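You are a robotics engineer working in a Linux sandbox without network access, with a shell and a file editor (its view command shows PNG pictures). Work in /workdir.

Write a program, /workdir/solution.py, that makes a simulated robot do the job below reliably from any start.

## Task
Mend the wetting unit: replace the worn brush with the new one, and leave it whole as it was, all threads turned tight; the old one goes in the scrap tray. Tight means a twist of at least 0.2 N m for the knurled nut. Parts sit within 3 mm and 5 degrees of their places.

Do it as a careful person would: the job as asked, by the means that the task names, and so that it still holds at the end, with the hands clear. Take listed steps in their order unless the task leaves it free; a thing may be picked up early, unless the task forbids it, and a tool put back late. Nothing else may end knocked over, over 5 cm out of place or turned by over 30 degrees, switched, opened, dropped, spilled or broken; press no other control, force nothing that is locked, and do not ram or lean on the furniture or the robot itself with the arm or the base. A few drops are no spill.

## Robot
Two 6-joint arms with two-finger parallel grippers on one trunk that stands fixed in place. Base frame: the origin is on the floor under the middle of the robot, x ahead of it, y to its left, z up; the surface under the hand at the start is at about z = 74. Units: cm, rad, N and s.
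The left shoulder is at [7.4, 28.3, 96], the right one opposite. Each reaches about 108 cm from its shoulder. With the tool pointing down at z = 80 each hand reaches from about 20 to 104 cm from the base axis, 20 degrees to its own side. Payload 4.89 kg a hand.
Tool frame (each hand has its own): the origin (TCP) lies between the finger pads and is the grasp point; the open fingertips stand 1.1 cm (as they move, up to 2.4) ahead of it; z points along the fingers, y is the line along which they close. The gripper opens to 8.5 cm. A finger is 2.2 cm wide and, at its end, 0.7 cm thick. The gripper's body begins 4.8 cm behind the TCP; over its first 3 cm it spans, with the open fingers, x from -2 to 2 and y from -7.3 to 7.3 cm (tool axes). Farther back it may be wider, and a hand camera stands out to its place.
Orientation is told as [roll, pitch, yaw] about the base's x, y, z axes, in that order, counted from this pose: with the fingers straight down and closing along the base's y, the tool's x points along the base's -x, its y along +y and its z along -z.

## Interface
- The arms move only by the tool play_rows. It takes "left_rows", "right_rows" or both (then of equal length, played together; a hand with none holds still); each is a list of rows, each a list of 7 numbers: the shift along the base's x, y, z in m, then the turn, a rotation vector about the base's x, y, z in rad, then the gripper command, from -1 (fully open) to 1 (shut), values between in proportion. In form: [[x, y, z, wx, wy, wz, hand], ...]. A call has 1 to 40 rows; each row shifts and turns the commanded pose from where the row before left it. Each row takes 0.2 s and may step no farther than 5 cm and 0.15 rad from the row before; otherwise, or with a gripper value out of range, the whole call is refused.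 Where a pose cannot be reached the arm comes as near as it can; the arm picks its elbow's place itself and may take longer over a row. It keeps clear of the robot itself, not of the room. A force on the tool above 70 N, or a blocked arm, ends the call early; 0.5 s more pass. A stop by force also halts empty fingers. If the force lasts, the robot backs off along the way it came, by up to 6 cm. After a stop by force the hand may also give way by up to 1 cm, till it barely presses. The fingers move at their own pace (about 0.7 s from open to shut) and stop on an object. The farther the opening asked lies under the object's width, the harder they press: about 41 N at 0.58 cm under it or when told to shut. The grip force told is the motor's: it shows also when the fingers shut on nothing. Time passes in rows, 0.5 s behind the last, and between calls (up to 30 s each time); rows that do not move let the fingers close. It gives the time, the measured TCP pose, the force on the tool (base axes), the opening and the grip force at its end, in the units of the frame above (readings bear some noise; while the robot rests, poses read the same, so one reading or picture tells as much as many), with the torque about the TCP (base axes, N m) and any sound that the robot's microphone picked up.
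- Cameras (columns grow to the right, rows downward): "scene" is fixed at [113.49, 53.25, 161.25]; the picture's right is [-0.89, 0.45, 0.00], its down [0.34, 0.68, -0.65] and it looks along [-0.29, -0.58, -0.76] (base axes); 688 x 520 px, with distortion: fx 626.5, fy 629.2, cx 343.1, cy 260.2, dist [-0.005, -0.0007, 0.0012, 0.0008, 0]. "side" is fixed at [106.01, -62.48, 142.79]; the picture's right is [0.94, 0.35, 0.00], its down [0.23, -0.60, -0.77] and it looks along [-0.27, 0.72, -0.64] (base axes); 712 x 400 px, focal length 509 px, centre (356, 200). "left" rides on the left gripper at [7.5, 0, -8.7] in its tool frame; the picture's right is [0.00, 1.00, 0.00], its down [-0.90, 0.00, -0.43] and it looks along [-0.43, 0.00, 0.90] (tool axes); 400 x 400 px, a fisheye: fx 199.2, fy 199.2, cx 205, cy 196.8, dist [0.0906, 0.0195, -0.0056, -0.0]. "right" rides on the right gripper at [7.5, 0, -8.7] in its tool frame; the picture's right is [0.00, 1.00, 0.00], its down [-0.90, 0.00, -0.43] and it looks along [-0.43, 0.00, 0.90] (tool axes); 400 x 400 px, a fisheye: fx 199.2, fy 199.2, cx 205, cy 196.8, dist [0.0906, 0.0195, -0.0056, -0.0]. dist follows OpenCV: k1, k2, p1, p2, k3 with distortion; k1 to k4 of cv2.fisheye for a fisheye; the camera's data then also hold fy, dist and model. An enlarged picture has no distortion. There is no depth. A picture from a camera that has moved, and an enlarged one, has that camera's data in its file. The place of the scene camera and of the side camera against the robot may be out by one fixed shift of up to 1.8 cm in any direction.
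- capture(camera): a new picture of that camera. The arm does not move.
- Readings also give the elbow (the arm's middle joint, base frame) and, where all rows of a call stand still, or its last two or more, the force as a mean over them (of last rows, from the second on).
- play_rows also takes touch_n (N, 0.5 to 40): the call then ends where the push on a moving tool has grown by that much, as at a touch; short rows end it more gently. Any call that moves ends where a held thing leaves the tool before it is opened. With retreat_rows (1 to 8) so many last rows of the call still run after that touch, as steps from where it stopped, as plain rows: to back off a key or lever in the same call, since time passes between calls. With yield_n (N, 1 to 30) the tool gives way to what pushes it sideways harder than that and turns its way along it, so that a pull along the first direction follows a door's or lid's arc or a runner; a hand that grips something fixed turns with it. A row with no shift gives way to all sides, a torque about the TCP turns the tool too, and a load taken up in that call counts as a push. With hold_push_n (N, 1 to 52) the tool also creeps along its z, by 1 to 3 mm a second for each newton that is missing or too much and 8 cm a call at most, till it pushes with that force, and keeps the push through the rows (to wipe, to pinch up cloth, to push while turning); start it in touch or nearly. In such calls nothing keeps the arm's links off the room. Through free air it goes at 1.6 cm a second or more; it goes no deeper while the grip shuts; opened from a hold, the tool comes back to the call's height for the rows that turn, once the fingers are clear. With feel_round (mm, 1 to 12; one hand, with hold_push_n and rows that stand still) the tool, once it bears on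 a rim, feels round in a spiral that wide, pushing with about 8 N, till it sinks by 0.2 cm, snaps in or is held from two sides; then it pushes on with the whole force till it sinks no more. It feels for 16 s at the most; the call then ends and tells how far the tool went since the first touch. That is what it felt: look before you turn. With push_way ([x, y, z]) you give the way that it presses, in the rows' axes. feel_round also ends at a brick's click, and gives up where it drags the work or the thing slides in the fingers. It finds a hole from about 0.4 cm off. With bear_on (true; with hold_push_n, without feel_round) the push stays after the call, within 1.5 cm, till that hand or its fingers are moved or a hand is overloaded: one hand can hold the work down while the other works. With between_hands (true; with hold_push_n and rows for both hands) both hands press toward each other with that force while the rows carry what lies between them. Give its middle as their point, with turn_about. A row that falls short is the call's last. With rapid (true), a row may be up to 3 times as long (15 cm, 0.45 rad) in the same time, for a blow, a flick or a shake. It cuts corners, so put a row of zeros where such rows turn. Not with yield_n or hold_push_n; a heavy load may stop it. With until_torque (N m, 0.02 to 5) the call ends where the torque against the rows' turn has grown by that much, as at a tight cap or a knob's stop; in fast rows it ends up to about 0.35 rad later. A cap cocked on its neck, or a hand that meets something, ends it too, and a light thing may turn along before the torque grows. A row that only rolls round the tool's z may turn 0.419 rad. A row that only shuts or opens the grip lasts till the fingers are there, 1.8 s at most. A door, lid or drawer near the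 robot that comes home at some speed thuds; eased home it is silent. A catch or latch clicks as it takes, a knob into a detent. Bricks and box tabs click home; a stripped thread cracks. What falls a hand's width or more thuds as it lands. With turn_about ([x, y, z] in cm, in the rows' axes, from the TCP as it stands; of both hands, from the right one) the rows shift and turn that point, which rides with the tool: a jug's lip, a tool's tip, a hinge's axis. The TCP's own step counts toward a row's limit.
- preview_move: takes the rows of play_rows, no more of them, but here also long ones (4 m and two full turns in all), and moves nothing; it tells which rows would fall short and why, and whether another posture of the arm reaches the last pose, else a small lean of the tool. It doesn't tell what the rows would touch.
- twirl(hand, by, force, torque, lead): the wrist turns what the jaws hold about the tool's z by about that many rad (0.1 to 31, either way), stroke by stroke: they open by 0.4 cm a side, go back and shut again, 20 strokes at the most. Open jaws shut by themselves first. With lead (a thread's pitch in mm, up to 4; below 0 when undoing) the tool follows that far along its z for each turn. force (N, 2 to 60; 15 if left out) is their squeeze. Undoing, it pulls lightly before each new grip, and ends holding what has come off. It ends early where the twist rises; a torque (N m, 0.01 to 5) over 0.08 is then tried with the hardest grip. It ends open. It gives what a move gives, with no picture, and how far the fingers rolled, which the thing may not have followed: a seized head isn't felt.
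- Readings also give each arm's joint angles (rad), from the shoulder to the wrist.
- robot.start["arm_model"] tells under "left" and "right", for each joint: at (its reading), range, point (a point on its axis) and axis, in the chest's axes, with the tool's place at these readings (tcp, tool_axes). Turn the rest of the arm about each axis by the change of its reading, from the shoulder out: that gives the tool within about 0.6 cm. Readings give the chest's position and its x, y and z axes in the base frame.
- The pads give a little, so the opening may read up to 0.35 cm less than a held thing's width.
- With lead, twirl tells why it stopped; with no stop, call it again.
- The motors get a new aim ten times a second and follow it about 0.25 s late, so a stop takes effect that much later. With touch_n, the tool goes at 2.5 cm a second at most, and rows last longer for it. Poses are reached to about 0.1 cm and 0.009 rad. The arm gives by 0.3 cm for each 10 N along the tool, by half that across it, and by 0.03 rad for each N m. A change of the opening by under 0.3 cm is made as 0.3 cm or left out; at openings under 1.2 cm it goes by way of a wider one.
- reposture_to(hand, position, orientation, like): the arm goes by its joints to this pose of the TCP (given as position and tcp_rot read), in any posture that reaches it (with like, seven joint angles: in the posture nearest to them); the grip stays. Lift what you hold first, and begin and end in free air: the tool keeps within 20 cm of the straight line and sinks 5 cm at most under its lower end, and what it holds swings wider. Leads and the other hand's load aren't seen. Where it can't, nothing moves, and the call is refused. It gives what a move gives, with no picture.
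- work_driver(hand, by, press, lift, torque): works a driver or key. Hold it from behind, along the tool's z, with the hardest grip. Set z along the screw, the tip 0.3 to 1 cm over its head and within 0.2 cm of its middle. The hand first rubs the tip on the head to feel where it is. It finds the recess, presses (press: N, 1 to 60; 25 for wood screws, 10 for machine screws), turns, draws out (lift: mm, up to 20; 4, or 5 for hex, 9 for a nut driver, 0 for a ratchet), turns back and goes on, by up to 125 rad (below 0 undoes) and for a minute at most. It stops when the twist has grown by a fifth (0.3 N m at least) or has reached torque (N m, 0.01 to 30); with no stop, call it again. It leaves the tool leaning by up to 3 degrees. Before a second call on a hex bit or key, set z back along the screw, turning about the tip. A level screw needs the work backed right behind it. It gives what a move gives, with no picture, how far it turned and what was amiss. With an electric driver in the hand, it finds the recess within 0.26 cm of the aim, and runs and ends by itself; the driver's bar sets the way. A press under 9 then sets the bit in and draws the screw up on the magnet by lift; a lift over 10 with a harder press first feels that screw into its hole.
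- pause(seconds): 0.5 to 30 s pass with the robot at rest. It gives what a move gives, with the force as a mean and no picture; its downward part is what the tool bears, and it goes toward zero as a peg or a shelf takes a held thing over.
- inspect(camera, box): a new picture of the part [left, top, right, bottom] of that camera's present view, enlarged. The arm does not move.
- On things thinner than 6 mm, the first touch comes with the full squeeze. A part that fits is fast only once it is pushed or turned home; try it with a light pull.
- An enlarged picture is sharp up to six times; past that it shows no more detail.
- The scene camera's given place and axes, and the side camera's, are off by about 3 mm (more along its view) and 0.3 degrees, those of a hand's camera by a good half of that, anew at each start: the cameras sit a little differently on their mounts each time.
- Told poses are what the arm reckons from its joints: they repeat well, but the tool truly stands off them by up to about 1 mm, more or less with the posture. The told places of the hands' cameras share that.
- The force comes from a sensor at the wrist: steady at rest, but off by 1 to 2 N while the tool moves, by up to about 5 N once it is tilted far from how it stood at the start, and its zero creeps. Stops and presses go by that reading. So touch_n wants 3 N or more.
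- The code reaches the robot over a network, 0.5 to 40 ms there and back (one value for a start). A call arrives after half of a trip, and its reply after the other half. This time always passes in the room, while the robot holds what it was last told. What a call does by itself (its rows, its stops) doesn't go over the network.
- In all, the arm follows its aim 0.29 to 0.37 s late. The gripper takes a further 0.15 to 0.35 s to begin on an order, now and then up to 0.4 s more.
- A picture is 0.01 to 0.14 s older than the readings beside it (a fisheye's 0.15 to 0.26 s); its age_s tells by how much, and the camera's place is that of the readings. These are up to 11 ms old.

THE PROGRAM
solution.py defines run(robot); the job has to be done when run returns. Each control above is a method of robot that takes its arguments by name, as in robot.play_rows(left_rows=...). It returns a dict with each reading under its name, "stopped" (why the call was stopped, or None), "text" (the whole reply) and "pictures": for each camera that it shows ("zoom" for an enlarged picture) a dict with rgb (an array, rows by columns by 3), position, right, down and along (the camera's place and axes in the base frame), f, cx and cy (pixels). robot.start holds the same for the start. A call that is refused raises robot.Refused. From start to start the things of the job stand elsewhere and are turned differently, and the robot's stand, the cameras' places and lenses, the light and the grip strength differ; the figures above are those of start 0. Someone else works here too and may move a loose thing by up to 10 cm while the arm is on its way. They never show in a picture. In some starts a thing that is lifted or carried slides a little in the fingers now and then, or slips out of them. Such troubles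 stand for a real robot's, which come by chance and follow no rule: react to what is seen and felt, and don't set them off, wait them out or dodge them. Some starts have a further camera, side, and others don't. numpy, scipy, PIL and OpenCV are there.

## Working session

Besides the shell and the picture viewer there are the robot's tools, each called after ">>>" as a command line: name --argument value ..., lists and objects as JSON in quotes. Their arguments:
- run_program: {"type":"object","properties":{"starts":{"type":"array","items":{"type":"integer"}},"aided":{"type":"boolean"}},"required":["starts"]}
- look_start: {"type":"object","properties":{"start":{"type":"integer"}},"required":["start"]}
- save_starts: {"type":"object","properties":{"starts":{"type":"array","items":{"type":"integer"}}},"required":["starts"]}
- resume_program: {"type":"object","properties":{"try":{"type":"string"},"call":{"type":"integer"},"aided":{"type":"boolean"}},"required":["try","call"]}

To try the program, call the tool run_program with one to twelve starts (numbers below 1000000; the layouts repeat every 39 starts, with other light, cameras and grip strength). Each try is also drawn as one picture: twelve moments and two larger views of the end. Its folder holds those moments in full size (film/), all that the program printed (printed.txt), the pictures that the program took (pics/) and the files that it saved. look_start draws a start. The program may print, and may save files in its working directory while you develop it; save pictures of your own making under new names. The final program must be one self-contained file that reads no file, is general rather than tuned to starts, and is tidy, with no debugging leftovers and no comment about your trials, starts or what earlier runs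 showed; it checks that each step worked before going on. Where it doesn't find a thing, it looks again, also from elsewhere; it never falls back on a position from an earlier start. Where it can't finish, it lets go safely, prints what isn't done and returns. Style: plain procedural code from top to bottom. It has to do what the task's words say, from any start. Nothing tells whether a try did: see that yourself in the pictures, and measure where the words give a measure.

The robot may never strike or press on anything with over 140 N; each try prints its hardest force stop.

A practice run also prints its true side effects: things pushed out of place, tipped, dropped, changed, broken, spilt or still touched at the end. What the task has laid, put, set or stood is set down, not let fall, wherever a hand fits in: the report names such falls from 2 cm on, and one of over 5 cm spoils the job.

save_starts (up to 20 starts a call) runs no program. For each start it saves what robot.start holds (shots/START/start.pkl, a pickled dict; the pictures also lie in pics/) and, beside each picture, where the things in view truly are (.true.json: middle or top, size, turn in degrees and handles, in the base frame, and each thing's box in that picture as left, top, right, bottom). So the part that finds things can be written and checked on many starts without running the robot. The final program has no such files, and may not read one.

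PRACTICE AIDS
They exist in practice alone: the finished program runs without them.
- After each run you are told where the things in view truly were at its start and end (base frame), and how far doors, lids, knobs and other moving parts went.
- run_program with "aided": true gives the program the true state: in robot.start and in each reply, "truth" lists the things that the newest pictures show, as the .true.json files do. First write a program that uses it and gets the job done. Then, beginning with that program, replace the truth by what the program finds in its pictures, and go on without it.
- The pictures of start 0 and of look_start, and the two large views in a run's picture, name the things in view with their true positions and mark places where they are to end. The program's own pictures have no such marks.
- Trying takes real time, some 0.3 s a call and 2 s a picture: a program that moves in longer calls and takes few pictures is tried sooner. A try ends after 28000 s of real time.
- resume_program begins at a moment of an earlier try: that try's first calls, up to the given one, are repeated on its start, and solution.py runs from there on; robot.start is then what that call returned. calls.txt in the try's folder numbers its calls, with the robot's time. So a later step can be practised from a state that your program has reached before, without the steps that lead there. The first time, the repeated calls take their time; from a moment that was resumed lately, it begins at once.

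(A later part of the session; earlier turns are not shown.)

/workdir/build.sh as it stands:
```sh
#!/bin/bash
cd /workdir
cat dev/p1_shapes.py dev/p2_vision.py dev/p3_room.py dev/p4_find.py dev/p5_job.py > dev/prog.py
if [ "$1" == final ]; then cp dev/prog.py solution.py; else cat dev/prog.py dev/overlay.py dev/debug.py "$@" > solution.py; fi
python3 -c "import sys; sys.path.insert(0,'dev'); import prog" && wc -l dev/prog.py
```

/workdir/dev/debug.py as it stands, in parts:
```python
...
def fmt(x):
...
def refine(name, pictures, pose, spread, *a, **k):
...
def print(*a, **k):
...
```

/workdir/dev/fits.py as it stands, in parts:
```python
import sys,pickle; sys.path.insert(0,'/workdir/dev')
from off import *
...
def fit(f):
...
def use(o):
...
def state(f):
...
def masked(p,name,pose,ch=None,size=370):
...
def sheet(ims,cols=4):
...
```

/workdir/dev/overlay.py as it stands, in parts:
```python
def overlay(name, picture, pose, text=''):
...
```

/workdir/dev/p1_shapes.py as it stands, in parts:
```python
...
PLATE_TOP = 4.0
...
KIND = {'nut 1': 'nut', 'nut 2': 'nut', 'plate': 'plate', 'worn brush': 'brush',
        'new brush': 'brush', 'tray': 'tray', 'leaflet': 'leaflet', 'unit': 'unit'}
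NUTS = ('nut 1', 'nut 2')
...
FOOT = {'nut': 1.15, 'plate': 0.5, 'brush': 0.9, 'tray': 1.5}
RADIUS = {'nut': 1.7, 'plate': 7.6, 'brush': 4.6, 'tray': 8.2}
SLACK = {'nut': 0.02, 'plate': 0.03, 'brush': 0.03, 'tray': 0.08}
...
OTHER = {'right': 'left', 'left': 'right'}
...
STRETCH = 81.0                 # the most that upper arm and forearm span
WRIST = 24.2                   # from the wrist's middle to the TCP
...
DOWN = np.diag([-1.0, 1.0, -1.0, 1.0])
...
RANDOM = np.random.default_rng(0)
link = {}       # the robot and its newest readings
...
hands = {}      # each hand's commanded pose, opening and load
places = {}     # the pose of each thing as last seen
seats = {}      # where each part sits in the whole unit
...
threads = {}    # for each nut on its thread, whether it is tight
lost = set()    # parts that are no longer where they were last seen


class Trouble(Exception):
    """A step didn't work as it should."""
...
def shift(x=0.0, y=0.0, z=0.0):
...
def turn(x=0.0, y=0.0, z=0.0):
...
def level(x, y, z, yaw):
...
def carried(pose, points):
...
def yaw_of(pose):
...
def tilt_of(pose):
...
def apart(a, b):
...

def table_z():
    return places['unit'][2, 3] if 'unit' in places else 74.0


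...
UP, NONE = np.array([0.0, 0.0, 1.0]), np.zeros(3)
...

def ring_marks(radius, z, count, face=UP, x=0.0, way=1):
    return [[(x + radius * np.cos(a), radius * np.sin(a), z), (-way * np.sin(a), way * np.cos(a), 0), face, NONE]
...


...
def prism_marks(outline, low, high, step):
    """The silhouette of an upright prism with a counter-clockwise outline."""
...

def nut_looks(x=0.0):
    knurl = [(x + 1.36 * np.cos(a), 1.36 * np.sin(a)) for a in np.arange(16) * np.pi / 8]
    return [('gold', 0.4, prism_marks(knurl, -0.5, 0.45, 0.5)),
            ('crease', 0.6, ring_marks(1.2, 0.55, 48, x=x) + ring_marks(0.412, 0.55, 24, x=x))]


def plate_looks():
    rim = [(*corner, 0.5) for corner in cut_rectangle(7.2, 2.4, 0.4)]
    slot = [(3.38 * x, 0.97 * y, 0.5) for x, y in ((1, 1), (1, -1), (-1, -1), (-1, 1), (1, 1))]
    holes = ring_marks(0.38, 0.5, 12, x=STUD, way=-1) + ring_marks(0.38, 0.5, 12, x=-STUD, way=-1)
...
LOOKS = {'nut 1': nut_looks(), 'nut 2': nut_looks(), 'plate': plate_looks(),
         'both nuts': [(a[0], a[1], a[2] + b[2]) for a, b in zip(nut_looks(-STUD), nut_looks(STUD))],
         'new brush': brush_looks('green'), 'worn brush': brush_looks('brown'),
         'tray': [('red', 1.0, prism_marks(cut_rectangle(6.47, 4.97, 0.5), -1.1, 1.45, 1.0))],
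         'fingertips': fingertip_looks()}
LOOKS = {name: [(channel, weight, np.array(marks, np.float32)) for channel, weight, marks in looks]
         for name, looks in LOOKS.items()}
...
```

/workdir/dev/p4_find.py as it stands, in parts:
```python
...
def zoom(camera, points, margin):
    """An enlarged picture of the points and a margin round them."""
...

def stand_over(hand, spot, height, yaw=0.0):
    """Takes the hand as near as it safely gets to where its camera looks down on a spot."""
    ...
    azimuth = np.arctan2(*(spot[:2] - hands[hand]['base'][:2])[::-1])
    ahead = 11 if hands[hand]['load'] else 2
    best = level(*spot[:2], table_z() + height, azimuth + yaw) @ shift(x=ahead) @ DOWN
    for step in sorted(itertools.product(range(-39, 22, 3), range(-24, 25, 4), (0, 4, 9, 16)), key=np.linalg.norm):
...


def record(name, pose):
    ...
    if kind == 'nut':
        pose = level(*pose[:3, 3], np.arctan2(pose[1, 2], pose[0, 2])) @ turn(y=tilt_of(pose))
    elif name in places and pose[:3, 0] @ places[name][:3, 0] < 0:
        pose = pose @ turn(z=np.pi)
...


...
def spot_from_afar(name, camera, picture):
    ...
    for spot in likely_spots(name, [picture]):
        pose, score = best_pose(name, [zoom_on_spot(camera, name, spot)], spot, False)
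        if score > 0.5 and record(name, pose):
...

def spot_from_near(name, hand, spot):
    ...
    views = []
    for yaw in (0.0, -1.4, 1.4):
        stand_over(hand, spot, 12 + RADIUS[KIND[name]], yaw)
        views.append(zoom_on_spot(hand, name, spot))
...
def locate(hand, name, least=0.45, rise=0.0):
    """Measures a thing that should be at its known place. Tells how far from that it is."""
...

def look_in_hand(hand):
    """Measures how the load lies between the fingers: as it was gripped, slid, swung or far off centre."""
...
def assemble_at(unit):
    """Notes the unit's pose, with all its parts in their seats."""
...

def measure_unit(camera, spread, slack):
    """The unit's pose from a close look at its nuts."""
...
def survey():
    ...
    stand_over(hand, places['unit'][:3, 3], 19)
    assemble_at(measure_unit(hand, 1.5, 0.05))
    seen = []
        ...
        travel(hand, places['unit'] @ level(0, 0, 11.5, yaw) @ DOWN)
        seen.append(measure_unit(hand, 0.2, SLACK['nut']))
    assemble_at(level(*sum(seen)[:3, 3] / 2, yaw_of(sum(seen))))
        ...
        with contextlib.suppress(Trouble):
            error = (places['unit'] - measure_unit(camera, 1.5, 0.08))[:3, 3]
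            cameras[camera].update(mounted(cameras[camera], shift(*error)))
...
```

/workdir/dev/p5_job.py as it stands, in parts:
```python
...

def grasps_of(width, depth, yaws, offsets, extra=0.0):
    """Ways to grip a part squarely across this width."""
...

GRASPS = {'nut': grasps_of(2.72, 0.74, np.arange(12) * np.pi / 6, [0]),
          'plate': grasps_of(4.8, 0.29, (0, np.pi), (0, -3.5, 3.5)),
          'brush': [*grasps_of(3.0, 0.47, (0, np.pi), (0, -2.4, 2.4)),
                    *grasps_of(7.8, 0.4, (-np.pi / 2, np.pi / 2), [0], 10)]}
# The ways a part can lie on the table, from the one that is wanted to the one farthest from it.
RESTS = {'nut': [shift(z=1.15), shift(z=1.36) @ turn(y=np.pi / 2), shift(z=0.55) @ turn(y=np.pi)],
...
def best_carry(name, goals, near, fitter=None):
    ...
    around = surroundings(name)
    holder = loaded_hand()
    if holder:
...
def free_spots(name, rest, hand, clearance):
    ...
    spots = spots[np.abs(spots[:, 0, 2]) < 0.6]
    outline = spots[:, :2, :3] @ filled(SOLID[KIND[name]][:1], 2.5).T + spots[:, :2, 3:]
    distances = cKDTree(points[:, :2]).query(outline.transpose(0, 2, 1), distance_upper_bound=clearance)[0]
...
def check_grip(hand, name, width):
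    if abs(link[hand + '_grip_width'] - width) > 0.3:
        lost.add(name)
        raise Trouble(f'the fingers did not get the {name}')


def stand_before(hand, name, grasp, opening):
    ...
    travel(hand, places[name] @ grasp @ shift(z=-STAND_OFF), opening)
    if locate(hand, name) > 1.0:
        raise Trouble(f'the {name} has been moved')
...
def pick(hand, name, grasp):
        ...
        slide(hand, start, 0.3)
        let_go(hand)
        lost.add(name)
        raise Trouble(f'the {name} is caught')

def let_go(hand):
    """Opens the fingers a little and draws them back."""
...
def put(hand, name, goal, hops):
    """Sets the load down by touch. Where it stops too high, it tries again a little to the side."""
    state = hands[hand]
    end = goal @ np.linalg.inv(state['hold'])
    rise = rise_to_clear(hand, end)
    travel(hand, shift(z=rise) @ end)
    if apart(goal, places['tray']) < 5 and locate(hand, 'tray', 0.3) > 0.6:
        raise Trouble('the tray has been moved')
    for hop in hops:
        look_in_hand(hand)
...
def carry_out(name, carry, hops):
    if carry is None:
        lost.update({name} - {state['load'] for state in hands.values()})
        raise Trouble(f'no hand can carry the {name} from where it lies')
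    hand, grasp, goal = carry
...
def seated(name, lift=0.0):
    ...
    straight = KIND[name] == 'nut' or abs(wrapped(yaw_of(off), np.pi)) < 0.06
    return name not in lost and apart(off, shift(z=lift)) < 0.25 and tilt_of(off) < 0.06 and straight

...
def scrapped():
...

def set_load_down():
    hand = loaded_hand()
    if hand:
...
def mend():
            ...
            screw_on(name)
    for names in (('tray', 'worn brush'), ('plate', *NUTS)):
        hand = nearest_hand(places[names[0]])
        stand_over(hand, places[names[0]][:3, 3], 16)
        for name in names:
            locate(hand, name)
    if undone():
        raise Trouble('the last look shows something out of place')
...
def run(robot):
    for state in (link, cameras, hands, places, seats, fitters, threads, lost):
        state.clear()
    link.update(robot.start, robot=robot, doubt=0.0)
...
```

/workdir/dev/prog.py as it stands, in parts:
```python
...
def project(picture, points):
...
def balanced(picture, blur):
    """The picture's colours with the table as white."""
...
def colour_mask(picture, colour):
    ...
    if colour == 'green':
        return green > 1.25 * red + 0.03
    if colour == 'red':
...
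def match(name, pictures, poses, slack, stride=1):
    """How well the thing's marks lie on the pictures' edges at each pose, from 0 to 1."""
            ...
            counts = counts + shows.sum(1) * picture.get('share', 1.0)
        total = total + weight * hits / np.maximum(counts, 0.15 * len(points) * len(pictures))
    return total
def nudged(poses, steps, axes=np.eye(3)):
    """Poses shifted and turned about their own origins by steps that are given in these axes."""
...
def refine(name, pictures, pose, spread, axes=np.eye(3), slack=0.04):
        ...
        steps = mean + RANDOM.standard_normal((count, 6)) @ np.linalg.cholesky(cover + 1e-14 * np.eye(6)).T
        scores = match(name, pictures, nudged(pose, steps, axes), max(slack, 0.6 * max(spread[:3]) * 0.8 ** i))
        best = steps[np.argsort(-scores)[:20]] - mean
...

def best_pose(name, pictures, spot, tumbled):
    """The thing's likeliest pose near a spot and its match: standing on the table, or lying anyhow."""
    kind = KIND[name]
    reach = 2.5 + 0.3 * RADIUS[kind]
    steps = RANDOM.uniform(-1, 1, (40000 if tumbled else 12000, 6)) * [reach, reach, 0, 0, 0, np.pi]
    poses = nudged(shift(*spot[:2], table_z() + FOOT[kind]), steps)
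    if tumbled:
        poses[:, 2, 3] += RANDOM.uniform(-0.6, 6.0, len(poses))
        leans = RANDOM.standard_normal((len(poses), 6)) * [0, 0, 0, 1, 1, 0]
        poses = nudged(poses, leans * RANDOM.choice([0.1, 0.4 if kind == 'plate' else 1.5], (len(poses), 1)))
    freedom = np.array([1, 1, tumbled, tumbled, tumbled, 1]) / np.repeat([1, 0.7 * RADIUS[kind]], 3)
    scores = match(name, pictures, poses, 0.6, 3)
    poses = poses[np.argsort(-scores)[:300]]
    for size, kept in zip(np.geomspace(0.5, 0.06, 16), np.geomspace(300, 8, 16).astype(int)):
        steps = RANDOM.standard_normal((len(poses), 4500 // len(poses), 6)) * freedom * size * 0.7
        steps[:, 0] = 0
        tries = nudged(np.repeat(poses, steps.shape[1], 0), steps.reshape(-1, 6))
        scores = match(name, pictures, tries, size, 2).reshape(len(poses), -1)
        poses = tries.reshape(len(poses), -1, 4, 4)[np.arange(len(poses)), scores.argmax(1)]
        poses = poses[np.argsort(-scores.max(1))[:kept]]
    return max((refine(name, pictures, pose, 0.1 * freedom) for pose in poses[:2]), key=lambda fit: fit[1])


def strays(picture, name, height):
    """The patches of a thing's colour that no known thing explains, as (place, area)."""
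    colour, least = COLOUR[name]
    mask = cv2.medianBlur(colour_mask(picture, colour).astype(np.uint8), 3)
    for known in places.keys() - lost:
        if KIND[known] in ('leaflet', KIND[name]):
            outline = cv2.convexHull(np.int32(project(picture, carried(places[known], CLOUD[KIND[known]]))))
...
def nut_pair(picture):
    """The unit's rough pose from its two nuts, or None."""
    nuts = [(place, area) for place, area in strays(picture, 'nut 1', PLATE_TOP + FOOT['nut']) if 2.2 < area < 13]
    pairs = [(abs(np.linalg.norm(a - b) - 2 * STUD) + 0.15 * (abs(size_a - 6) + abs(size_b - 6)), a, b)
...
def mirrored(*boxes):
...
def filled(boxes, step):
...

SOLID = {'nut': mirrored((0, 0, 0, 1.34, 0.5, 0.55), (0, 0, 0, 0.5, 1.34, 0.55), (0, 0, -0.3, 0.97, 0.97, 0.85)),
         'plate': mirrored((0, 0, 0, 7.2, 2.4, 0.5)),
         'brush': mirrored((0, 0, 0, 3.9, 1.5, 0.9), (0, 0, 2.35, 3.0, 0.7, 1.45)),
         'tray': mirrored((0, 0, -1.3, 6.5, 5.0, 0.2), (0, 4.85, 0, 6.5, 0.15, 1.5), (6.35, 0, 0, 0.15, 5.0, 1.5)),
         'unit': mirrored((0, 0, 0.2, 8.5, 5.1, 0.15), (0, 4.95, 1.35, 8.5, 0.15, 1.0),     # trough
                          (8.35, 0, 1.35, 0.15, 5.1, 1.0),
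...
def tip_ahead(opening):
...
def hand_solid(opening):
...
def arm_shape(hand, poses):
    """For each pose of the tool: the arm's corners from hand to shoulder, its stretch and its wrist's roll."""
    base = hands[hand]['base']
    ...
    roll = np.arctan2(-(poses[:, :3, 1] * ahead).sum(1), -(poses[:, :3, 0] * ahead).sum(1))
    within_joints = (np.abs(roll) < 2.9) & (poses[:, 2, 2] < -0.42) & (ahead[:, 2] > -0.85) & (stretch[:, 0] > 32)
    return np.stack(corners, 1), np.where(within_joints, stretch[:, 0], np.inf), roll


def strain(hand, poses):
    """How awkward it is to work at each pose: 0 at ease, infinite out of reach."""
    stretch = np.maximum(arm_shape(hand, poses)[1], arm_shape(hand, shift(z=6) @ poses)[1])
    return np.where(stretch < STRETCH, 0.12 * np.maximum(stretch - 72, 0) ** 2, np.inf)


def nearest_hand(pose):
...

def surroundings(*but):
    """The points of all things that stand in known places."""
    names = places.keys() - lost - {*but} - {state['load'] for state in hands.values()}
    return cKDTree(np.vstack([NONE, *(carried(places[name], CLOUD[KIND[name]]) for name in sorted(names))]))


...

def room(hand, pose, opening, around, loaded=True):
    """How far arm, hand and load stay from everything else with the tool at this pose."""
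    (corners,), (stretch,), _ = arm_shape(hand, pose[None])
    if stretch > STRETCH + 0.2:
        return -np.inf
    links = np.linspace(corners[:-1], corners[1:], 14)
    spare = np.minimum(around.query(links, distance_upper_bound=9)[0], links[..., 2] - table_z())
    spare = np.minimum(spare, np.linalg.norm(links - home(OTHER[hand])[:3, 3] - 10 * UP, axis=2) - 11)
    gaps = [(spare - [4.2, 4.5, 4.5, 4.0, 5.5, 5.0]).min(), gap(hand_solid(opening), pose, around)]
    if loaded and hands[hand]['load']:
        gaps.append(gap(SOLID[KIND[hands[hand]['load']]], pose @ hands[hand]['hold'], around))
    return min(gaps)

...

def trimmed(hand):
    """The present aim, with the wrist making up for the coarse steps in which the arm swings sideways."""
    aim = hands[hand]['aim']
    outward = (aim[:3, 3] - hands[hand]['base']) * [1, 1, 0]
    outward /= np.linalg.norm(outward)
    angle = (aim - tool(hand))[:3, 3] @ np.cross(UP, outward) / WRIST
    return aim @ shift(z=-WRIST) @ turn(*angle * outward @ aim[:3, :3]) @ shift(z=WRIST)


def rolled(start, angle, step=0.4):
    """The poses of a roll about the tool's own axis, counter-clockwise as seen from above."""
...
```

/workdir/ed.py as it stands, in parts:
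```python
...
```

View /tmp/m.png

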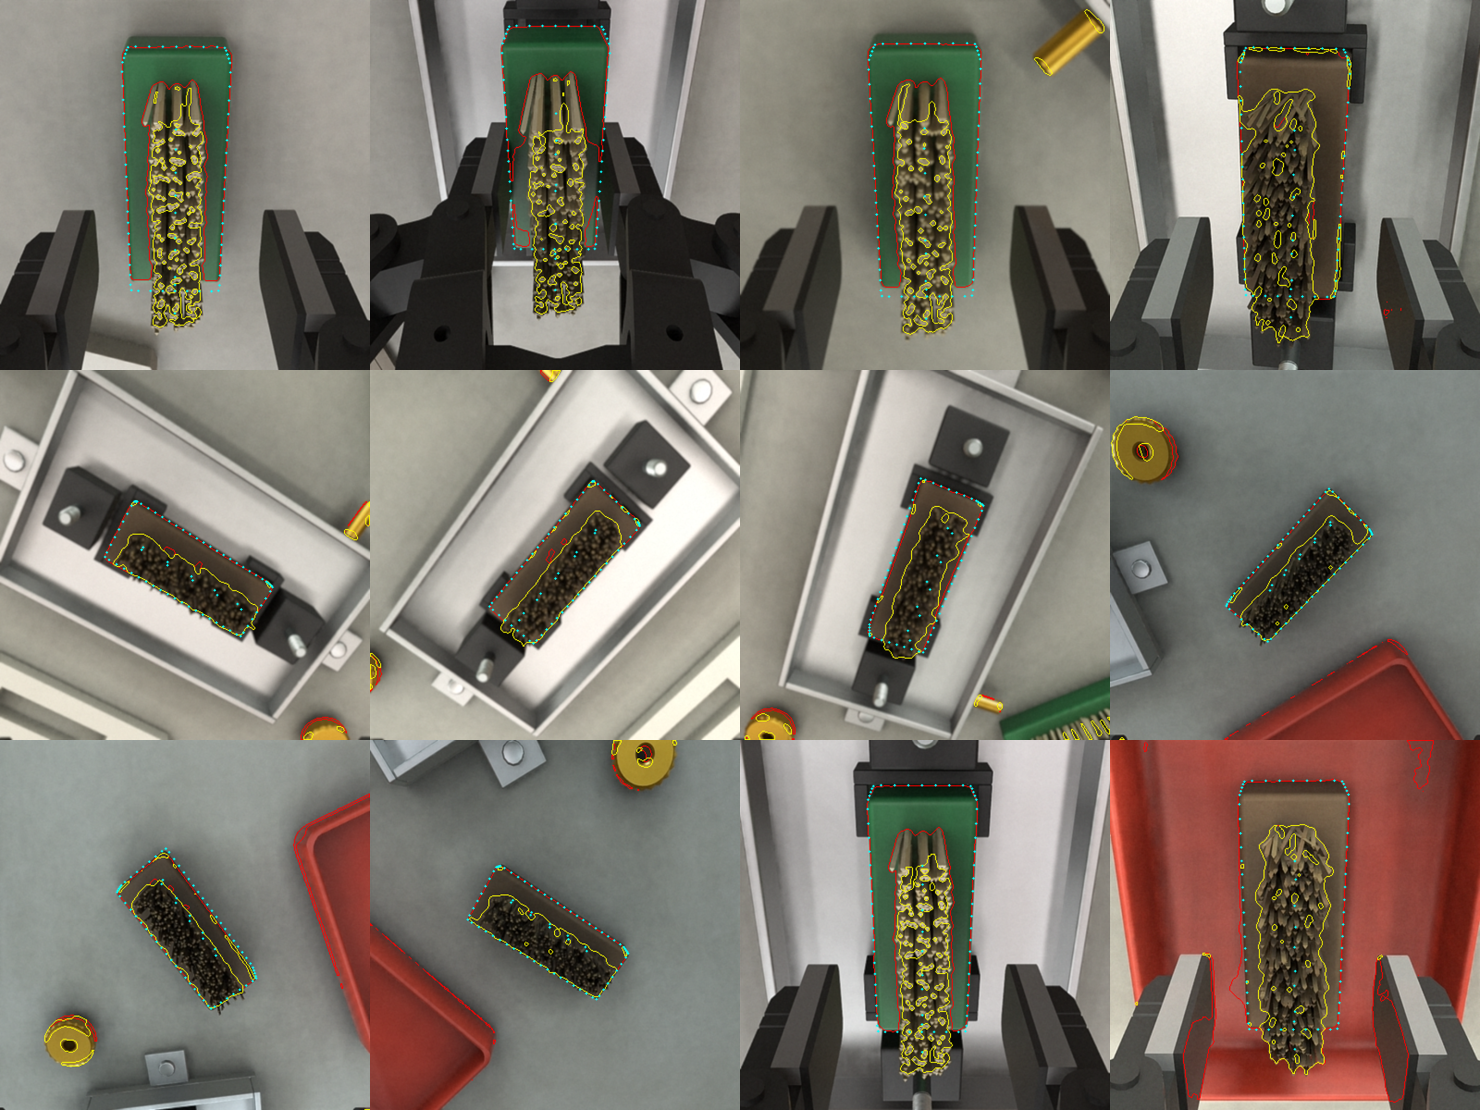

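```bash
cd /workdir && cat > /tmp/t8.py <<'EOF'
import sys; sys.path.insert(0,'/workdir/dev')
from fits import *
for s,n in ((1,42),(3,50)):
    o=fit(f'runs/016_start{s}/fit{n:03d}.pkl'); b=balanced(o.pics[0],.9)
    print([tuple(b[v,185:205].mean(0).round(3).tolist()) for v in range(34,58,4)].__repr__().replace('0.','.')[:0], b[34:58:3,185:205].mean(1).round(3).tolist().__class__ and np.round(b[34:58:3,185:205].mean(1)*100).astype(int).tolist())
    print('finger', np.round(b[300:390:15,5:40].mean(1)*100).astype(int).tolist(), (b[300:390,5:30,1]-b[300:390,5:30,0]).std())
O=[o for o in map(fit,sorted(glob.glob('runs/016_*/fit*.pkl'))) if o.name=='new brush' and o.true and o.who in('locate','look_in_hand')]
cm=P.colour_mask
for a,c in ((1.25,.03),(1.2,.015),(1.15,.015),(1.1,.02),(1.2,.008)):
    def colour_mask(p,col):
        if col!='green': return cm(p,col)
        r,g,b=cv2.split(balanced(p,.9)); return g>a*r+c
    P.colour_mask=colour_mask
    out=[]
    for o in O[:6]+O[-12::4]+O[-1:]:
        r,s=refine(o.name,[dict(p) for p in o.pics],o.pose,o.spread,*o.a,**o.k)
        out.append(f"{o.who[:3]} {s:.2f} {(r[:3,3]-o.true['centre'])@r[:3,0]:+.2f}")
    print(a,c,out)
EOF
python3 /tmp/t8.py
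```

```text
 [[52, 53, 52], [45, 46, 45], [33, 39, 34], [31, 39, 32], [30, 40, 32], [30, 40, 32], [26, 39, 29], [20, 43, 28]]
finger [[32, 32, 32], [21, 21, 21], [21, 21, 20], [16, 15, 15], [16, 16, 15], [13, 13, 13]] 0.003571938
 [[43, 45, 43], [33, 40, 33], [31, 40, 32], [31, 40, 32], [30, 40, 32], [25, 39, 28], [22, 45, 29], [31, 57, 39]]
finger [[25, 25, 24], [22, 22, 21], [26, 25, 25], [17, 17, 16], [17, 16, 15], [15, 14, 13]] 0.0027605344
1.25 0.03 ['loc 0.80 +0.33', 'loo 0.70 +0.02', 'loc 0.86 +0.03', 'loc 0.82 +0.01', 'loo 0.79 +0.02', 'loo 0.79 +0.01', 'loo 0.80 -0.00', 'loo 0.74 -0.08', 'loo 0.74 -0.06', 'loc 0.76 +0.13']
1.2 0.015 ['loc 0.81 +0.08', 'loo 0.76 +0.00', 'loc 0.83 +0.01', 'loc 0.81 +0.00', 'loo 0.82 -0.00', 'loo 0.82 -0.02', 'loo 0.82 -0.02', 'loo 0.80 -0.12', 'loo 0.80 -0.09', 'loc 0.73 +0.10']
1.15 0.015 ['loc 0.79 +0.05', 'loo 0.79 +0.00', 'loc 0.81 +0.00', 'loc 0.77 -0.02', 'loo 0.78 -0.00', 'loo 0.78 -0.02', 'loo 0.79 -0.03', 'loo 0.80 -0.11', 'loo 0.81 -0.10', 'loc 0.71 +0.09']
1.1 0.02 ['loc 0.75 +0.03', 'loo 0.77 +0.00', 'loc 0.78 -0.01', 'loc 0.74 -0.03', 'loo 0.75 -0.00', 'loo 0.76 -0.03', 'loo 0.76 -0.04', 'loo 0.77 -0.12', 'loo 0.78 -0.10', 'loc 0.68 +0.09']
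1.2 0.008 ['loc 0.80 +0.06', 'loo 0.76 +0.00', 'loc 0.81 +0.00', 'loc 0.81 -0.01', 'loo 0.79 -0.00', 'loo 0.78 -0.02', 'loo 0.79 -0.03', 'loo 0.81 -0.12', 'loo 0.81 -0.10', 'loc 0.70 +0.10']
```

```bash
cd /workdir && cat > /tmp/e1.py <<'EOF'
import sys; sys.path.insert(0,'/workdir')
from ed import *
rep("return green > 1.25 * red + 0.03","return green > 1.17 * red + 0.018")
fn('ring_marks','''
def ring_marks(radius, z, count, x=0.0, way=1, face=90, other=None):
    """A round edge. The normals of its faces are given by how many degrees they rise."""
    def normal(a, rise):
        return NONE if rise is None else (turn(z=a) @ turn(y=-np.radians(rise)))[:3, 0]

    return [[(x, 0, z) + radius * normal(a, 0), way * normal(a + np.pi / 2, 0), normal(a, face), normal(a, other)]
            for a in (np.arange(count) + 0.25) * 2 * np.pi / count]
''')
fn('nut_looks','''
def nut_looks(x=0.0):
    knurl = [(x + 1.36 * np.cos(a), 1.36 * np.sin(a)) for a in np.arange(16) * np.pi / 8]
    collar = ring_marks(0.7, -1.13, 24, x, 1, -45, -90) + ring_marks(0.7, -1.13, 24, x, -1, -90, -45)
    rings = [(1.2, 0.55, 48, 90), (0.412, 0.55, 24, 90), (1.2, 0.55, 36, 55, 90), (1.2, -0.55, 36, -65, -90),
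             (1.2, -0.55, 36, -90), (0.66, -1.15, 24, -90), (0.38, -1.15, 12, -90)]
    return [('gold', 0.4, prism_marks(knurl, -0.5, 0.45, 0.5) + collar),
            ('crease', 0.6, [mark for ring in rings for mark in ring_marks(*ring[:3], x, 1, *ring[3:])])]
''')
rep("np.maximum(counts, 0.15 * len(points) * len(pictures))","np.maximum(counts, 0.1 * len(points) * len(pictures))")
rep("SOLID = {'nut': mirrored((0, 0, 0, 1.34, 0.5, 0.55), (0, 0, 0, 0.5, 1.34, 0.55), (0, 0, -0.3, 0.97, 0.97, 0.85)),",
"""SOLID = {'nut': mirrored((0, 0, 0, 1.3, 0.45, 0.55), (0, 0, 0, 0.45, 1.3, 0.55), (0, 0, 0, 0.97, 0.97, 0.55),
                         (0, 0, -0.85, 0.55, 0.55, 0.3)),""")
rep("filled(SOLID[KIND[name]][:1], 2.5).T","filled(SOLID[KIND[name]], 2.5).T")
rep('''        scores = match(name, pictures, nudged(pose, steps, axes), max(''','''        steps = np.clip(steps, -3 * np.array(spread), 3 * np.array(spread))
        scores = match(name, pictures, nudged(pose, steps, axes), max(''')
fn('lowest','')
rep('''def table_z():''','''def lowest(boxes, poses):
    """The height of a solid's lowest corner at a pose, or at each of several."""
    up = poses[..., 2, :3]
    return poses[..., 2, 3] + (up @ boxes[:, :3].T - np.abs(up) @ boxes[:, 3:].T).min(-1)


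def table_z():''')
fn('best_pose','''
def best_pose(name, pictures, spot, tumbled):
    """The thing's likeliest pose near a spot and its match: standing on the table, or lying anyhow."""
    kind = KIND[name]
    reach = 2.0 + 0.3 * RADIUS[kind]
    steps = RANDOM.uniform(-1, 1, (60000 if tumbled else 12000, 6)) * [reach, reach, 0, 0, 0, np.pi]
    poses = nudged(shift(*spot[:2], table_z() + FOOT[kind]), steps)
    if tumbled:
        leans = RANDOM.standard_normal((len(poses), 6)) * [0, 0, 0, 1, 1, 0]
        poses = nudged(poses, leans * RANDOM.choice([0.1, 0.4 if kind == 'plate' else 1.2], (len(poses), 1)))
        if kind == 'nut':
            poses[::2] = poses[::2] @ turn(x=np.pi)
        poses[:, 2, 3] += table_z() - lowest(SOLID[kind], poses) + 6 * RANDOM.uniform(0, 1, len(poses)) ** 2
    freedom = np.array([1, 1, tumbled, tumbled, tumbled, 1]) / np.repeat([1, 0.7 * RADIUS[kind]], 3)
    scores = match(name, pictures, poses, 0.6, 3)
    poses = poses[np.argsort(-scores)[:300]]
    for size, kept in zip(np.geomspace(0.5, 0.06, 16), np.geomspace(300, 8, 16).astype(int)):
        steps = RANDOM.standard_normal((len(poses), 4500 // len(poses), 6)) * freedom * size * 0.7
        steps[:, 0] = 0
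        tries = nudged(np.repeat(poses, steps.shape[1], 0), steps.reshape(-1, 6))
        tries[:, 2, 3] += np.maximum(table_z() - 0.05 - lowest(SOLID[kind], tries), 0)
        scores = match(name, pictures, tries, size, 2).reshape(len(poses), -1)
        poses = tries.reshape(len(poses), -1, 4, 4)[np.arange(len(poses)), scores.argmax(1)]
        poses = poses[np.argsort(-scores.max(1))[:kept]]
    return max((refine(name, pictures, pose, 0.1 * freedom) for pose in poses[:2]), key=lambda fit: fit[1])
''')
# unit sighting
rep('''def strays(picture, name, height):
    """The patches of a thing's colour that no known thing explains, as (place, area)."""''','''def strays(picture, name, height, unknown=()):
    """The patches of a thing's colour that no known thing explains, as (place, area)."""''')
rep("    for known in places.keys() - lost:\n        if KIND[known] in ('leaflet'","    for known in places.keys() - lost - {*unknown}:\n        if KIND[known] in ('leaflet'")
rep("""    nuts = [(place, area) for place, area in strays(picture, 'nut 1', PLATE_TOP + FOOT['nut']) if 2.2 < area < 13]""",
"""    nuts = [patch for patch in strays(picture, 'nut 1', PLATE_TOP + FOOT['nut'], NUTS) if 2.2 < patch[1] < 13]""")
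fn('measure_unit','''
def measure_unit(views, guess, spread, slack):
    """The unit's pose from the outlines of its nuts."""
    up = shift(z=PLATE_TOP + FOOT['nut'])
    pose, score = refine('both nuts', views, guess @ up, spread, slack=slack)
    if score < 0.4:
        raise Trouble('the nuts of the wetting unit do not show clearly')
    return pose @ np.linalg.inv(up)


def sight_unit(camera, rise):
    """The unit's pose as a camera sees it near its known place."""
    picture = zoom(camera, np.array([seats[name][:3, 3] for name in NUTS]), 5.0)
    guess = nut_pair(picture)
    if guess is None or apart(guess, places['unit']) > 5:
        raise Trouble('the wetting unit is not where it seemed to be')
    return measure_unit([picture], guess, [0.3, 0.3, rise, 0, 0, 0.02], 0.06)
''')
rep("assemble_at(measure_unit(hand, 1.5, 0.05))","assemble_at(sight_unit(hand, 0.5))")
rep("        seen.append(measure_unit(hand, 0.2, SLACK['nut']))","""        views = [{**zoom(hand, carried(seats[name], CLOUD['nut']), 1.1), 'share': 0.5} for name in NUTS]
        seen.append(measure_unit(views, places['unit'], [0.2, 0.2, 0.2, 0, 0, 0.01], SLACK['nut']))""")
rep("measure_unit(camera, 1.5, 0.08)","sight_unit(camera, 0.0)")
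# arm margins
rep('''    within_joints = (np.abs(roll) < 2.9) & (poses[:, 2, 2] < -0.42) & (ahead[:, 2] > -0.85) & (stretch[:, 0] > 32)
    return np.stack(corners, 1), np.where(within_joints, stretch[:, 0], np.inf), roll''','''    joints = np.min([2.88 - np.abs(roll), -0.42 - poses[:, 2, 2], ahead[:, 2] + 0.85], axis=0)
    return np.stack(corners, 1), np.min([STRETCH - stretch[:, 0], stretch[:, 0] - 32, 20 * joints], axis=0), roll''')
rep("the arm's corners from hand to shoulder, its stretch and its wrist's roll.","the arm's corners from hand to shoulder, its spare reach and its wrist's roll.")
fn('strain','''
def strain(hand, poses):
    """How awkward it is to work at each pose: 0 at ease, infinite out of reach."""
    spare = np.minimum(arm_shape(hand, poses)[1], arm_shape(hand, shift(z=6) @ poses)[1])
    return np.where(spare > 0, 0.16 * np.maximum(7 - spare, 0) ** 2, np.inf)
''')
fn('room','''
def room(hand, pose, opening, around, loaded=True):
    """How far arm, hand and load stay from everything else, and from the end of reach, with the tool at this pose."""
    (corners,), (reach,), _ = arm_shape(hand, pose[None])
    links = np.linspace(corners[:-1], corners[1:], 14)
    spare = np.minimum(around.query(links, distance_upper_bound=9)[0], links[..., 2] - table_z())
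    spare = np.minimum(spare, np.linalg.norm(links - home(OTHER[hand])[:3, 3] - 10 * UP, axis=2) - 11)
    gaps = [2 * reach + 2, (spare - [4.2, 4.5, 4.5, 4.0, 5.5, 5.0]).min(), gap(hand_solid(opening), pose, around)]
    if loaded and hands[hand]['load']:
        gaps.append(gap(SOLID[KIND[hands[hand]['load']]], pose @ hands[hand]['hold'], around))
    return min(gaps)
''')
rep('''    state = hands[hand]
    opening = 0.0 if state['load'] else opening
''','''    state = hands[hand]
    state['aim'] = tool(hand)
    opening = 0.0 if state['load'] else opening
''')
fn('trimmed','''
def trimmed(hand):
    """The present aim, set right by what the tool misses it by. Sideways the wrist does that: it steps finer."""
    aim = hands[hand]['aim']
    outward = (aim[:3, 3] - hands[hand]['base']) * [1, 1, 0]
    outward /= np.linalg.norm(outward)
    miss = (aim - tool(hand))[:3, 3]
    swing = turn(*miss @ np.cross(UP, outward) / WRIST * outward @ aim[:3, :3])
    return shift(*outward * (miss @ outward) + UP * miss) @ aim @ shift(z=-WRIST) @ swing @ shift(z=WRIST)
''')
rep("    ahead = 11 if hands[hand]['load'] else 2\n","    ahead = 11 if hands[hand]['load'] else ahead\n")
rep("def stand_over(hand, spot, height, yaw=0.0):","def stand_over(hand, spot, height, yaw=0.0, ahead=2.0):")
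rep('''    for yaw in (0.0, -1.4, 1.4):
        stand_over(hand, spot, 12 + RADIUS[KIND[name]], yaw)''','''    for yaw in (-1.9, 0.0, 1.9):
        stand_over(hand, spot, 10 + RADIUS[KIND[name]], yaw, -1.5 - RADIUS[KIND[name]] / 2)''')
rep('''        pose = level(*pose[:3, 3], np.arctan2(pose[1, 2], pose[0, 2])) @ turn(y=tilt_of(pose))
''','''        flat = abs(pose[2, 2]) > 0.997
        yaw = yaw_of(places['unit']) if flat else np.arctan2(pose[1, 2], pose[0, 2])
        pose = level(*pose[:3, 3], yaw) @ turn(y=np.pi * (pose[2, 2] < 0) if flat else tilt_of(pose))
''')
# grasps
fn('grasps_of','''
def grasps_of(width, depth, yaws, offsets, extra=0.0, at=np.eye(4)):
    """Ways to grip a part squarely across this width."""
    poses = [(extra + 2 * abs(offset) ** 0.5 + 6 * less,
              at @ turn(z=yaw) @ turn(y=pitch) @ shift(offset, 0, tip_ahead(width) - depth + less) @ DOWN)
             for yaw in yaws for offset in offsets for pitch in np.radians(np.arange(-180, 180, 10))
             for less in (0, 0.3, 0.6, 0.9) if less < depth + 0.45]
    return [(cost, pose, pose, width) for cost, pose in poses]
''')
s=open('dev/p5_job.py').read()
a=s.index("GRASPS = {"); b=s.index('# The ways a part can lie')
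s=s[:a]+'''GRASPS = {'nut': [*grasps_of(2.72, 0.74, np.arange(24) * np.pi / 12, (0, -0.3, 0.3, -0.6, 0.6)),
                  *grasps_of(1.7, 0.9, (0, np.pi), (0, -0.4, 0.4), 8, shift(z=-0.3) @ turn(x=np.pi / 2))],
          'plate': [grasp for x in (0, -3.5, 3.5, -5.5, 5.5)
                    for grasp in grasps_of(4.8, 0.29, (0, np.pi), [0], x * x / 3, shift(x))],
          'brush': [*(grasp for x in (0, -2.4, 2.4) for grasp in grasps_of(3.0, 0.47, (0, np.pi), [0], abs(x), shift(x))),
                    *grasps_of(7.8, 0.4, (-np.pi / 2, np.pi / 2), (0, -0.4, 0.4), 10),
                    *grasps_of(1.4, 0.9, (0, np.pi), [0], 25, shift(z=2.6))]}
'''+s[b:]
open('dev/p5_job.py','w').write(s)
rep("if locate(hand, name) > 1.0:","if locate(hand, name) > 0.9:")
rep('''    travel(hand, shift(z=rise) @ end)
    if apart(goal, places['tray']) < 5 and locate(hand, 'tray', 0.3) > 0.6:
        raise Trouble('the tray has been moved')
''','''    extra = max(table_z() + 4.0 - lowest(SOLID[KIND[name]], goal) - rise, 0)
    travel(hand, shift(z=rise + extra) @ end)
    if apart(goal, places['tray']) < 5 and locate(hand, 'tray', 0.4) > 0.5:
        raise Trouble('the tray has been moved')
    if extra and feel(hand, state['aim'], -UP * extra, 0.45, 6):
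        slide(hand, shift(z=rise + extra) @ end)
        raise Trouble(f'something lies in the way of the {name}')
''')
rep("lost = set()    # parts that are no longer where they were last seen\n","lost = set()    # parts that are no longer where they were last seen\nfallen = set()  # parts that slipped and have not been set down properly since\n")
rep('''            lost.add(name)
            raise Trouble(f'the {name} slipped''','''            lost.add(name)
            fallen.add(name)
            raise Trouble(f'the {name} slipped''')
rep('''            let_go(hand)
            flat =''','''            let_go(hand)
            fallen.discard(name)
            flat =''')
rep("return name not in lost and apart(off","return name not in lost | fallen and apart(off")
rep("fitters, threads, lost):\n        state.clear()","fitters, threads, lost, fallen):\n        state.clear()")
rep('''    for names in (('tray', 'worn brush'), ('plate', *NUTS)):
        hand = nearest_hand(places[names[0]])
        stand_over(hand, places[names[0]][:3, 3], 16)
        for name in names:
            locate(hand, name)
''','''    hand = nearest_hand(places['tray'])
    stand_over(hand, places['tray'][:3, 3], 16)
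    for name in ('tray', 'worn brush'):
        locate(hand, name, 0.35)
''')
rep('''    set_load_down()
    if not (scrapped()''','''    if link['doubt'] or 'worn brush' not in loads():
        set_load_down()
    if not (scrapped()''')
rep("{state['load'] for state in hands.values()}\n    return cKDTree","loads()\n    return cKDTree")
rep("lost.update({name} - {state['load'] for state in hands.values()})","lost.update({name} - loads())")
fn('loaded_hand','')
rep('''def surroundings(''','''def loads():
    return {state['load'] for state in hands.values()}


def loaded_hand():
    return next((hand for hand in hands if hands[hand]['load']), None)


def surroundings(''')
EOF
python3 /tmp/e1.py && ./build.sh && cat > /tmp/t9.py <<'EOF'
import sys,time; sys.path.insert(0,'/workdir/dev')
t=time.time()
from fits import *
print('import',time.time()-t,{k:len(v) for k,v in GRASPS.items()})
ims=[]
for s,n in ((18,15),(18,68),(14,60),(3,33),(1,27)):
    o=fit(f'runs/016_start{s}/fit{n:03d}.pkl'); use(o)
    for k in range(3):
        t=time.time(); r,sc=best_pose(o.name,o.pics,o.r[:3,3]+RANDOM.normal(0,.7,3),True); print(s,n,fmt(r),round(sc,2),round(time.time()-t,1),end=' | ')
    print(o.true['centre'],o.true['tilt'])
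    if s==18: ims+=[masked(p,o.name,r,['gold'],480) for p in o.pics]
sheet(ims,3)
EOF
python3 /tmp/t9.py
```

```text
1343 dev/prog.py
import 0.7750189304351807 {'nut': 18144, 'plate': 1080, 'brush': 1800}
18 15 <78.13 -26.27 74.92 y59.8 t16.6> 0.81 3.2 | 18 15 <78.13 -26.29 74.94 y63.2 t15.7> 0.8 2.6 | 18 15 <78.13 -26.27 74.94 y59.8 t16.6> 0.8 2.6 | [78.1, -26.4, 75.2] 165
18 68 <83.14 -16.84 75.74 y-93.2 t88.5> 0.76 2.9 | 18 68 <83.13 -16.85 75.75 y93.8 t87.2> 0.77 2.7 | 18 68 <83.14 -16.86 75.80 y-93.0 t87.3> 0.77 2.5 | [82.7, -16.9, 76.0] 90
14 60 <81.38 17.52 74.64 y119.7 t3.4> 0.86 2.1 | 14 60 <81.38 17.52 74.64 y119.7 t3.4> 0.86 1.9 | 14 60 <81.38 17.52 74.64 y-60.3 t3.4> 0.86 1.9 | [81.3, 17.5, 76.3] 0
3 33 <69.00 -5.03 75.70 y-90.7 t6.2> 0.8 2.0 | 3 33 <69.00 -5.03 75.70 y89.3 t6.3> 0.8 2.0 | 3 33 <69.00 -5.03 75.70 y-90.7 t6.3> 0.8 2.0 | [69.0, -5.0, 77.5] 0
1 27 <87.66 -28.70 75.99 y-98.1 t12.9> 0.79 1.3 | 1 27 <87.66 -28.70 75.99 y81.9 t12.9> 0.79 1.2 | 1 27 <87.66 -28.70 75.99 y-98.1 t12.8> 0.79 1.2 | [87.6, -28.6, 76.1] 13
```

View /tmp/m.png

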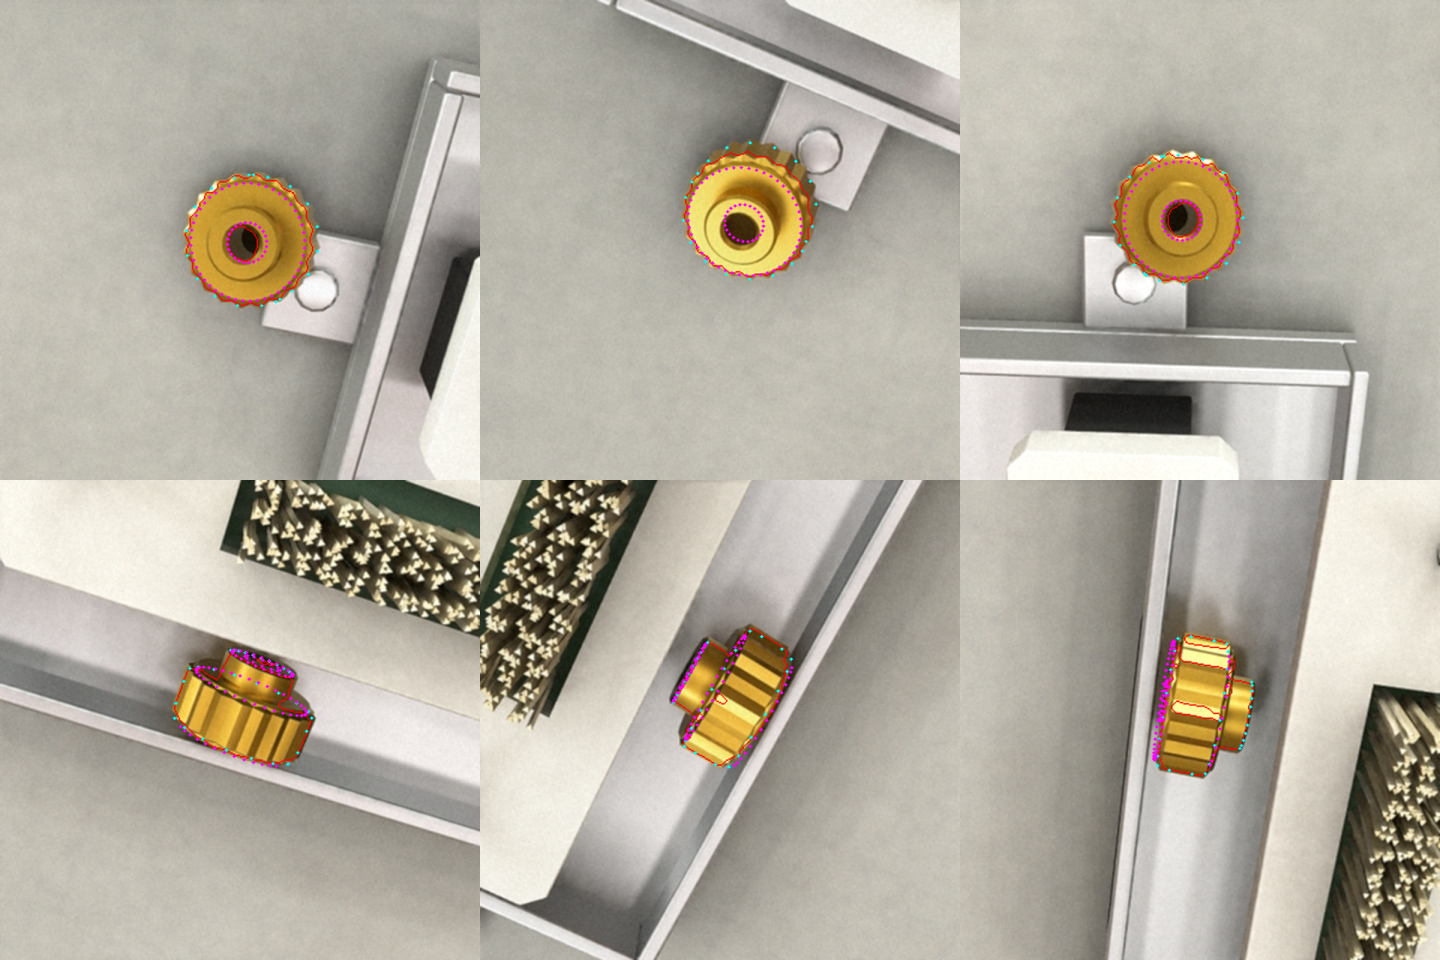

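```bash
cd /workdir && cat > /tmp/t9.py <<'EOF'
import sys,time; sys.path.insert(0,'/workdir/dev')
from fits import *
o=fit('runs/016_start18/fit015.pkl'); use(o)
r,s=refine(o.name,o.pics,o.r@turn(x=np.pi),[.1,.1,.1,.08,.08,0]); print(fmt(r),s)
for z in (-.55,-1.05,-1.15,-1.25):
    out=[]
    for rad in np.arange(.3,1.3,.03):
        LOOKS['x']=[('crease',1,np.array(ring_marks(rad,z,36,0,1,-90),np.float32))]
        out.append(f'{rad:.2f}:{match("x",o.pics,r[None],.04)[0]*100:.0f}')
    print(z,' '.join(out))
ims=[]
for p in o.pics:
    u,v=project(p,r[:3,3]).astype(int); im=overlay(o.name,p,r)[2*v-160:2*v+160,2*u-160:2*u+160]; ims.append(cv2.resize(im,(450,450)))
for p in o.pics:
    u,v=project(p,r[:3,3]).astype(int); e=(p['crease'].reshape(16,400,400).min(0)==0); im=p['rgb'].copy(); im[e]=(0,0,255); ims.append(cv2.resize(im[v-80:v+80,u-80:u+80],(450,450)))
sheet(ims,3)
EOF
python3 /tmp/t9.py
```

```text
<78.16 -26.27 74.76 y-88.6 t165.1> 0.8551537337126556
-0.55 0.30:38 0.33:40 0.36:43 0.39:44 0.42:43 0.45:42 0.48:42 0.51:39 0.54:35 0.57:30 0.60:30 0.63:36 0.66:43 0.69:49 0.72:54 0.75:65 0.78:69 0.81:60 0.84:52 0.87:50 0.90:48 0.93:42 0.96:35 0.99:28 1.02:23 1.05:20 1.08:18 1.11:19 1.14:31 1.17:56 1.20:85 1.23:79 1.26:63 1.29:61
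-1.05 0.30:52 0.33:65 0.36:63 0.39:72 0.42:81 0.45:57 0.48:31 0.51:17 0.54:11 0.57:11 0.60:17 0.63:30 0.66:57 0.69:87 0.72:80 0.75:70 0.78:74 0.81:59 0.84:41 0.87:29 0.90:24 0.93:26 0.96:30 0.99:29 1.02:28 1.05:32 1.08:40 1.11:46 1.14:47 1.17:48 1.20:51 1.23:52 1.26:49 1.29:46
-1.15 0.30:52 0.33:54 0.36:60 0.39:76 0.42:77 0.45:54 0.48:30 0.51:17 0.54:11 0.57:13 0.60:20 0.63:36 0.66:60 0.69:78 0.72:84 0.75:80 0.78:66 0.81:49 0.84:38 0.87:31 0.90:27 0.93:27 0.96:29 0.99:30 1.02:31 1.05:36 1.08:40 1.11:43 1.14:44 1.17:46 1.20:47 1.23:47 1.26:47 1.29:44
-1.25 0.30:47 0.33:53 0.36:63 0.39:67 0.42:61 0.45:48 0.48:34 0.51:22 0.54:17 0.57:20 0.60:30 0.63:42 0.66:58 0.69:70 0.72:79 0.75:74 0.78:61 0.81:49 0.84:42 0.87:34 0.90:28 0.93:25 0.96:27 0.99:32 1.02:36 1.05:39 1.08:42 1.11:41 1.14:43 1.17:44 1.20:43 1.23:45 1.26:46 1.29:42
```

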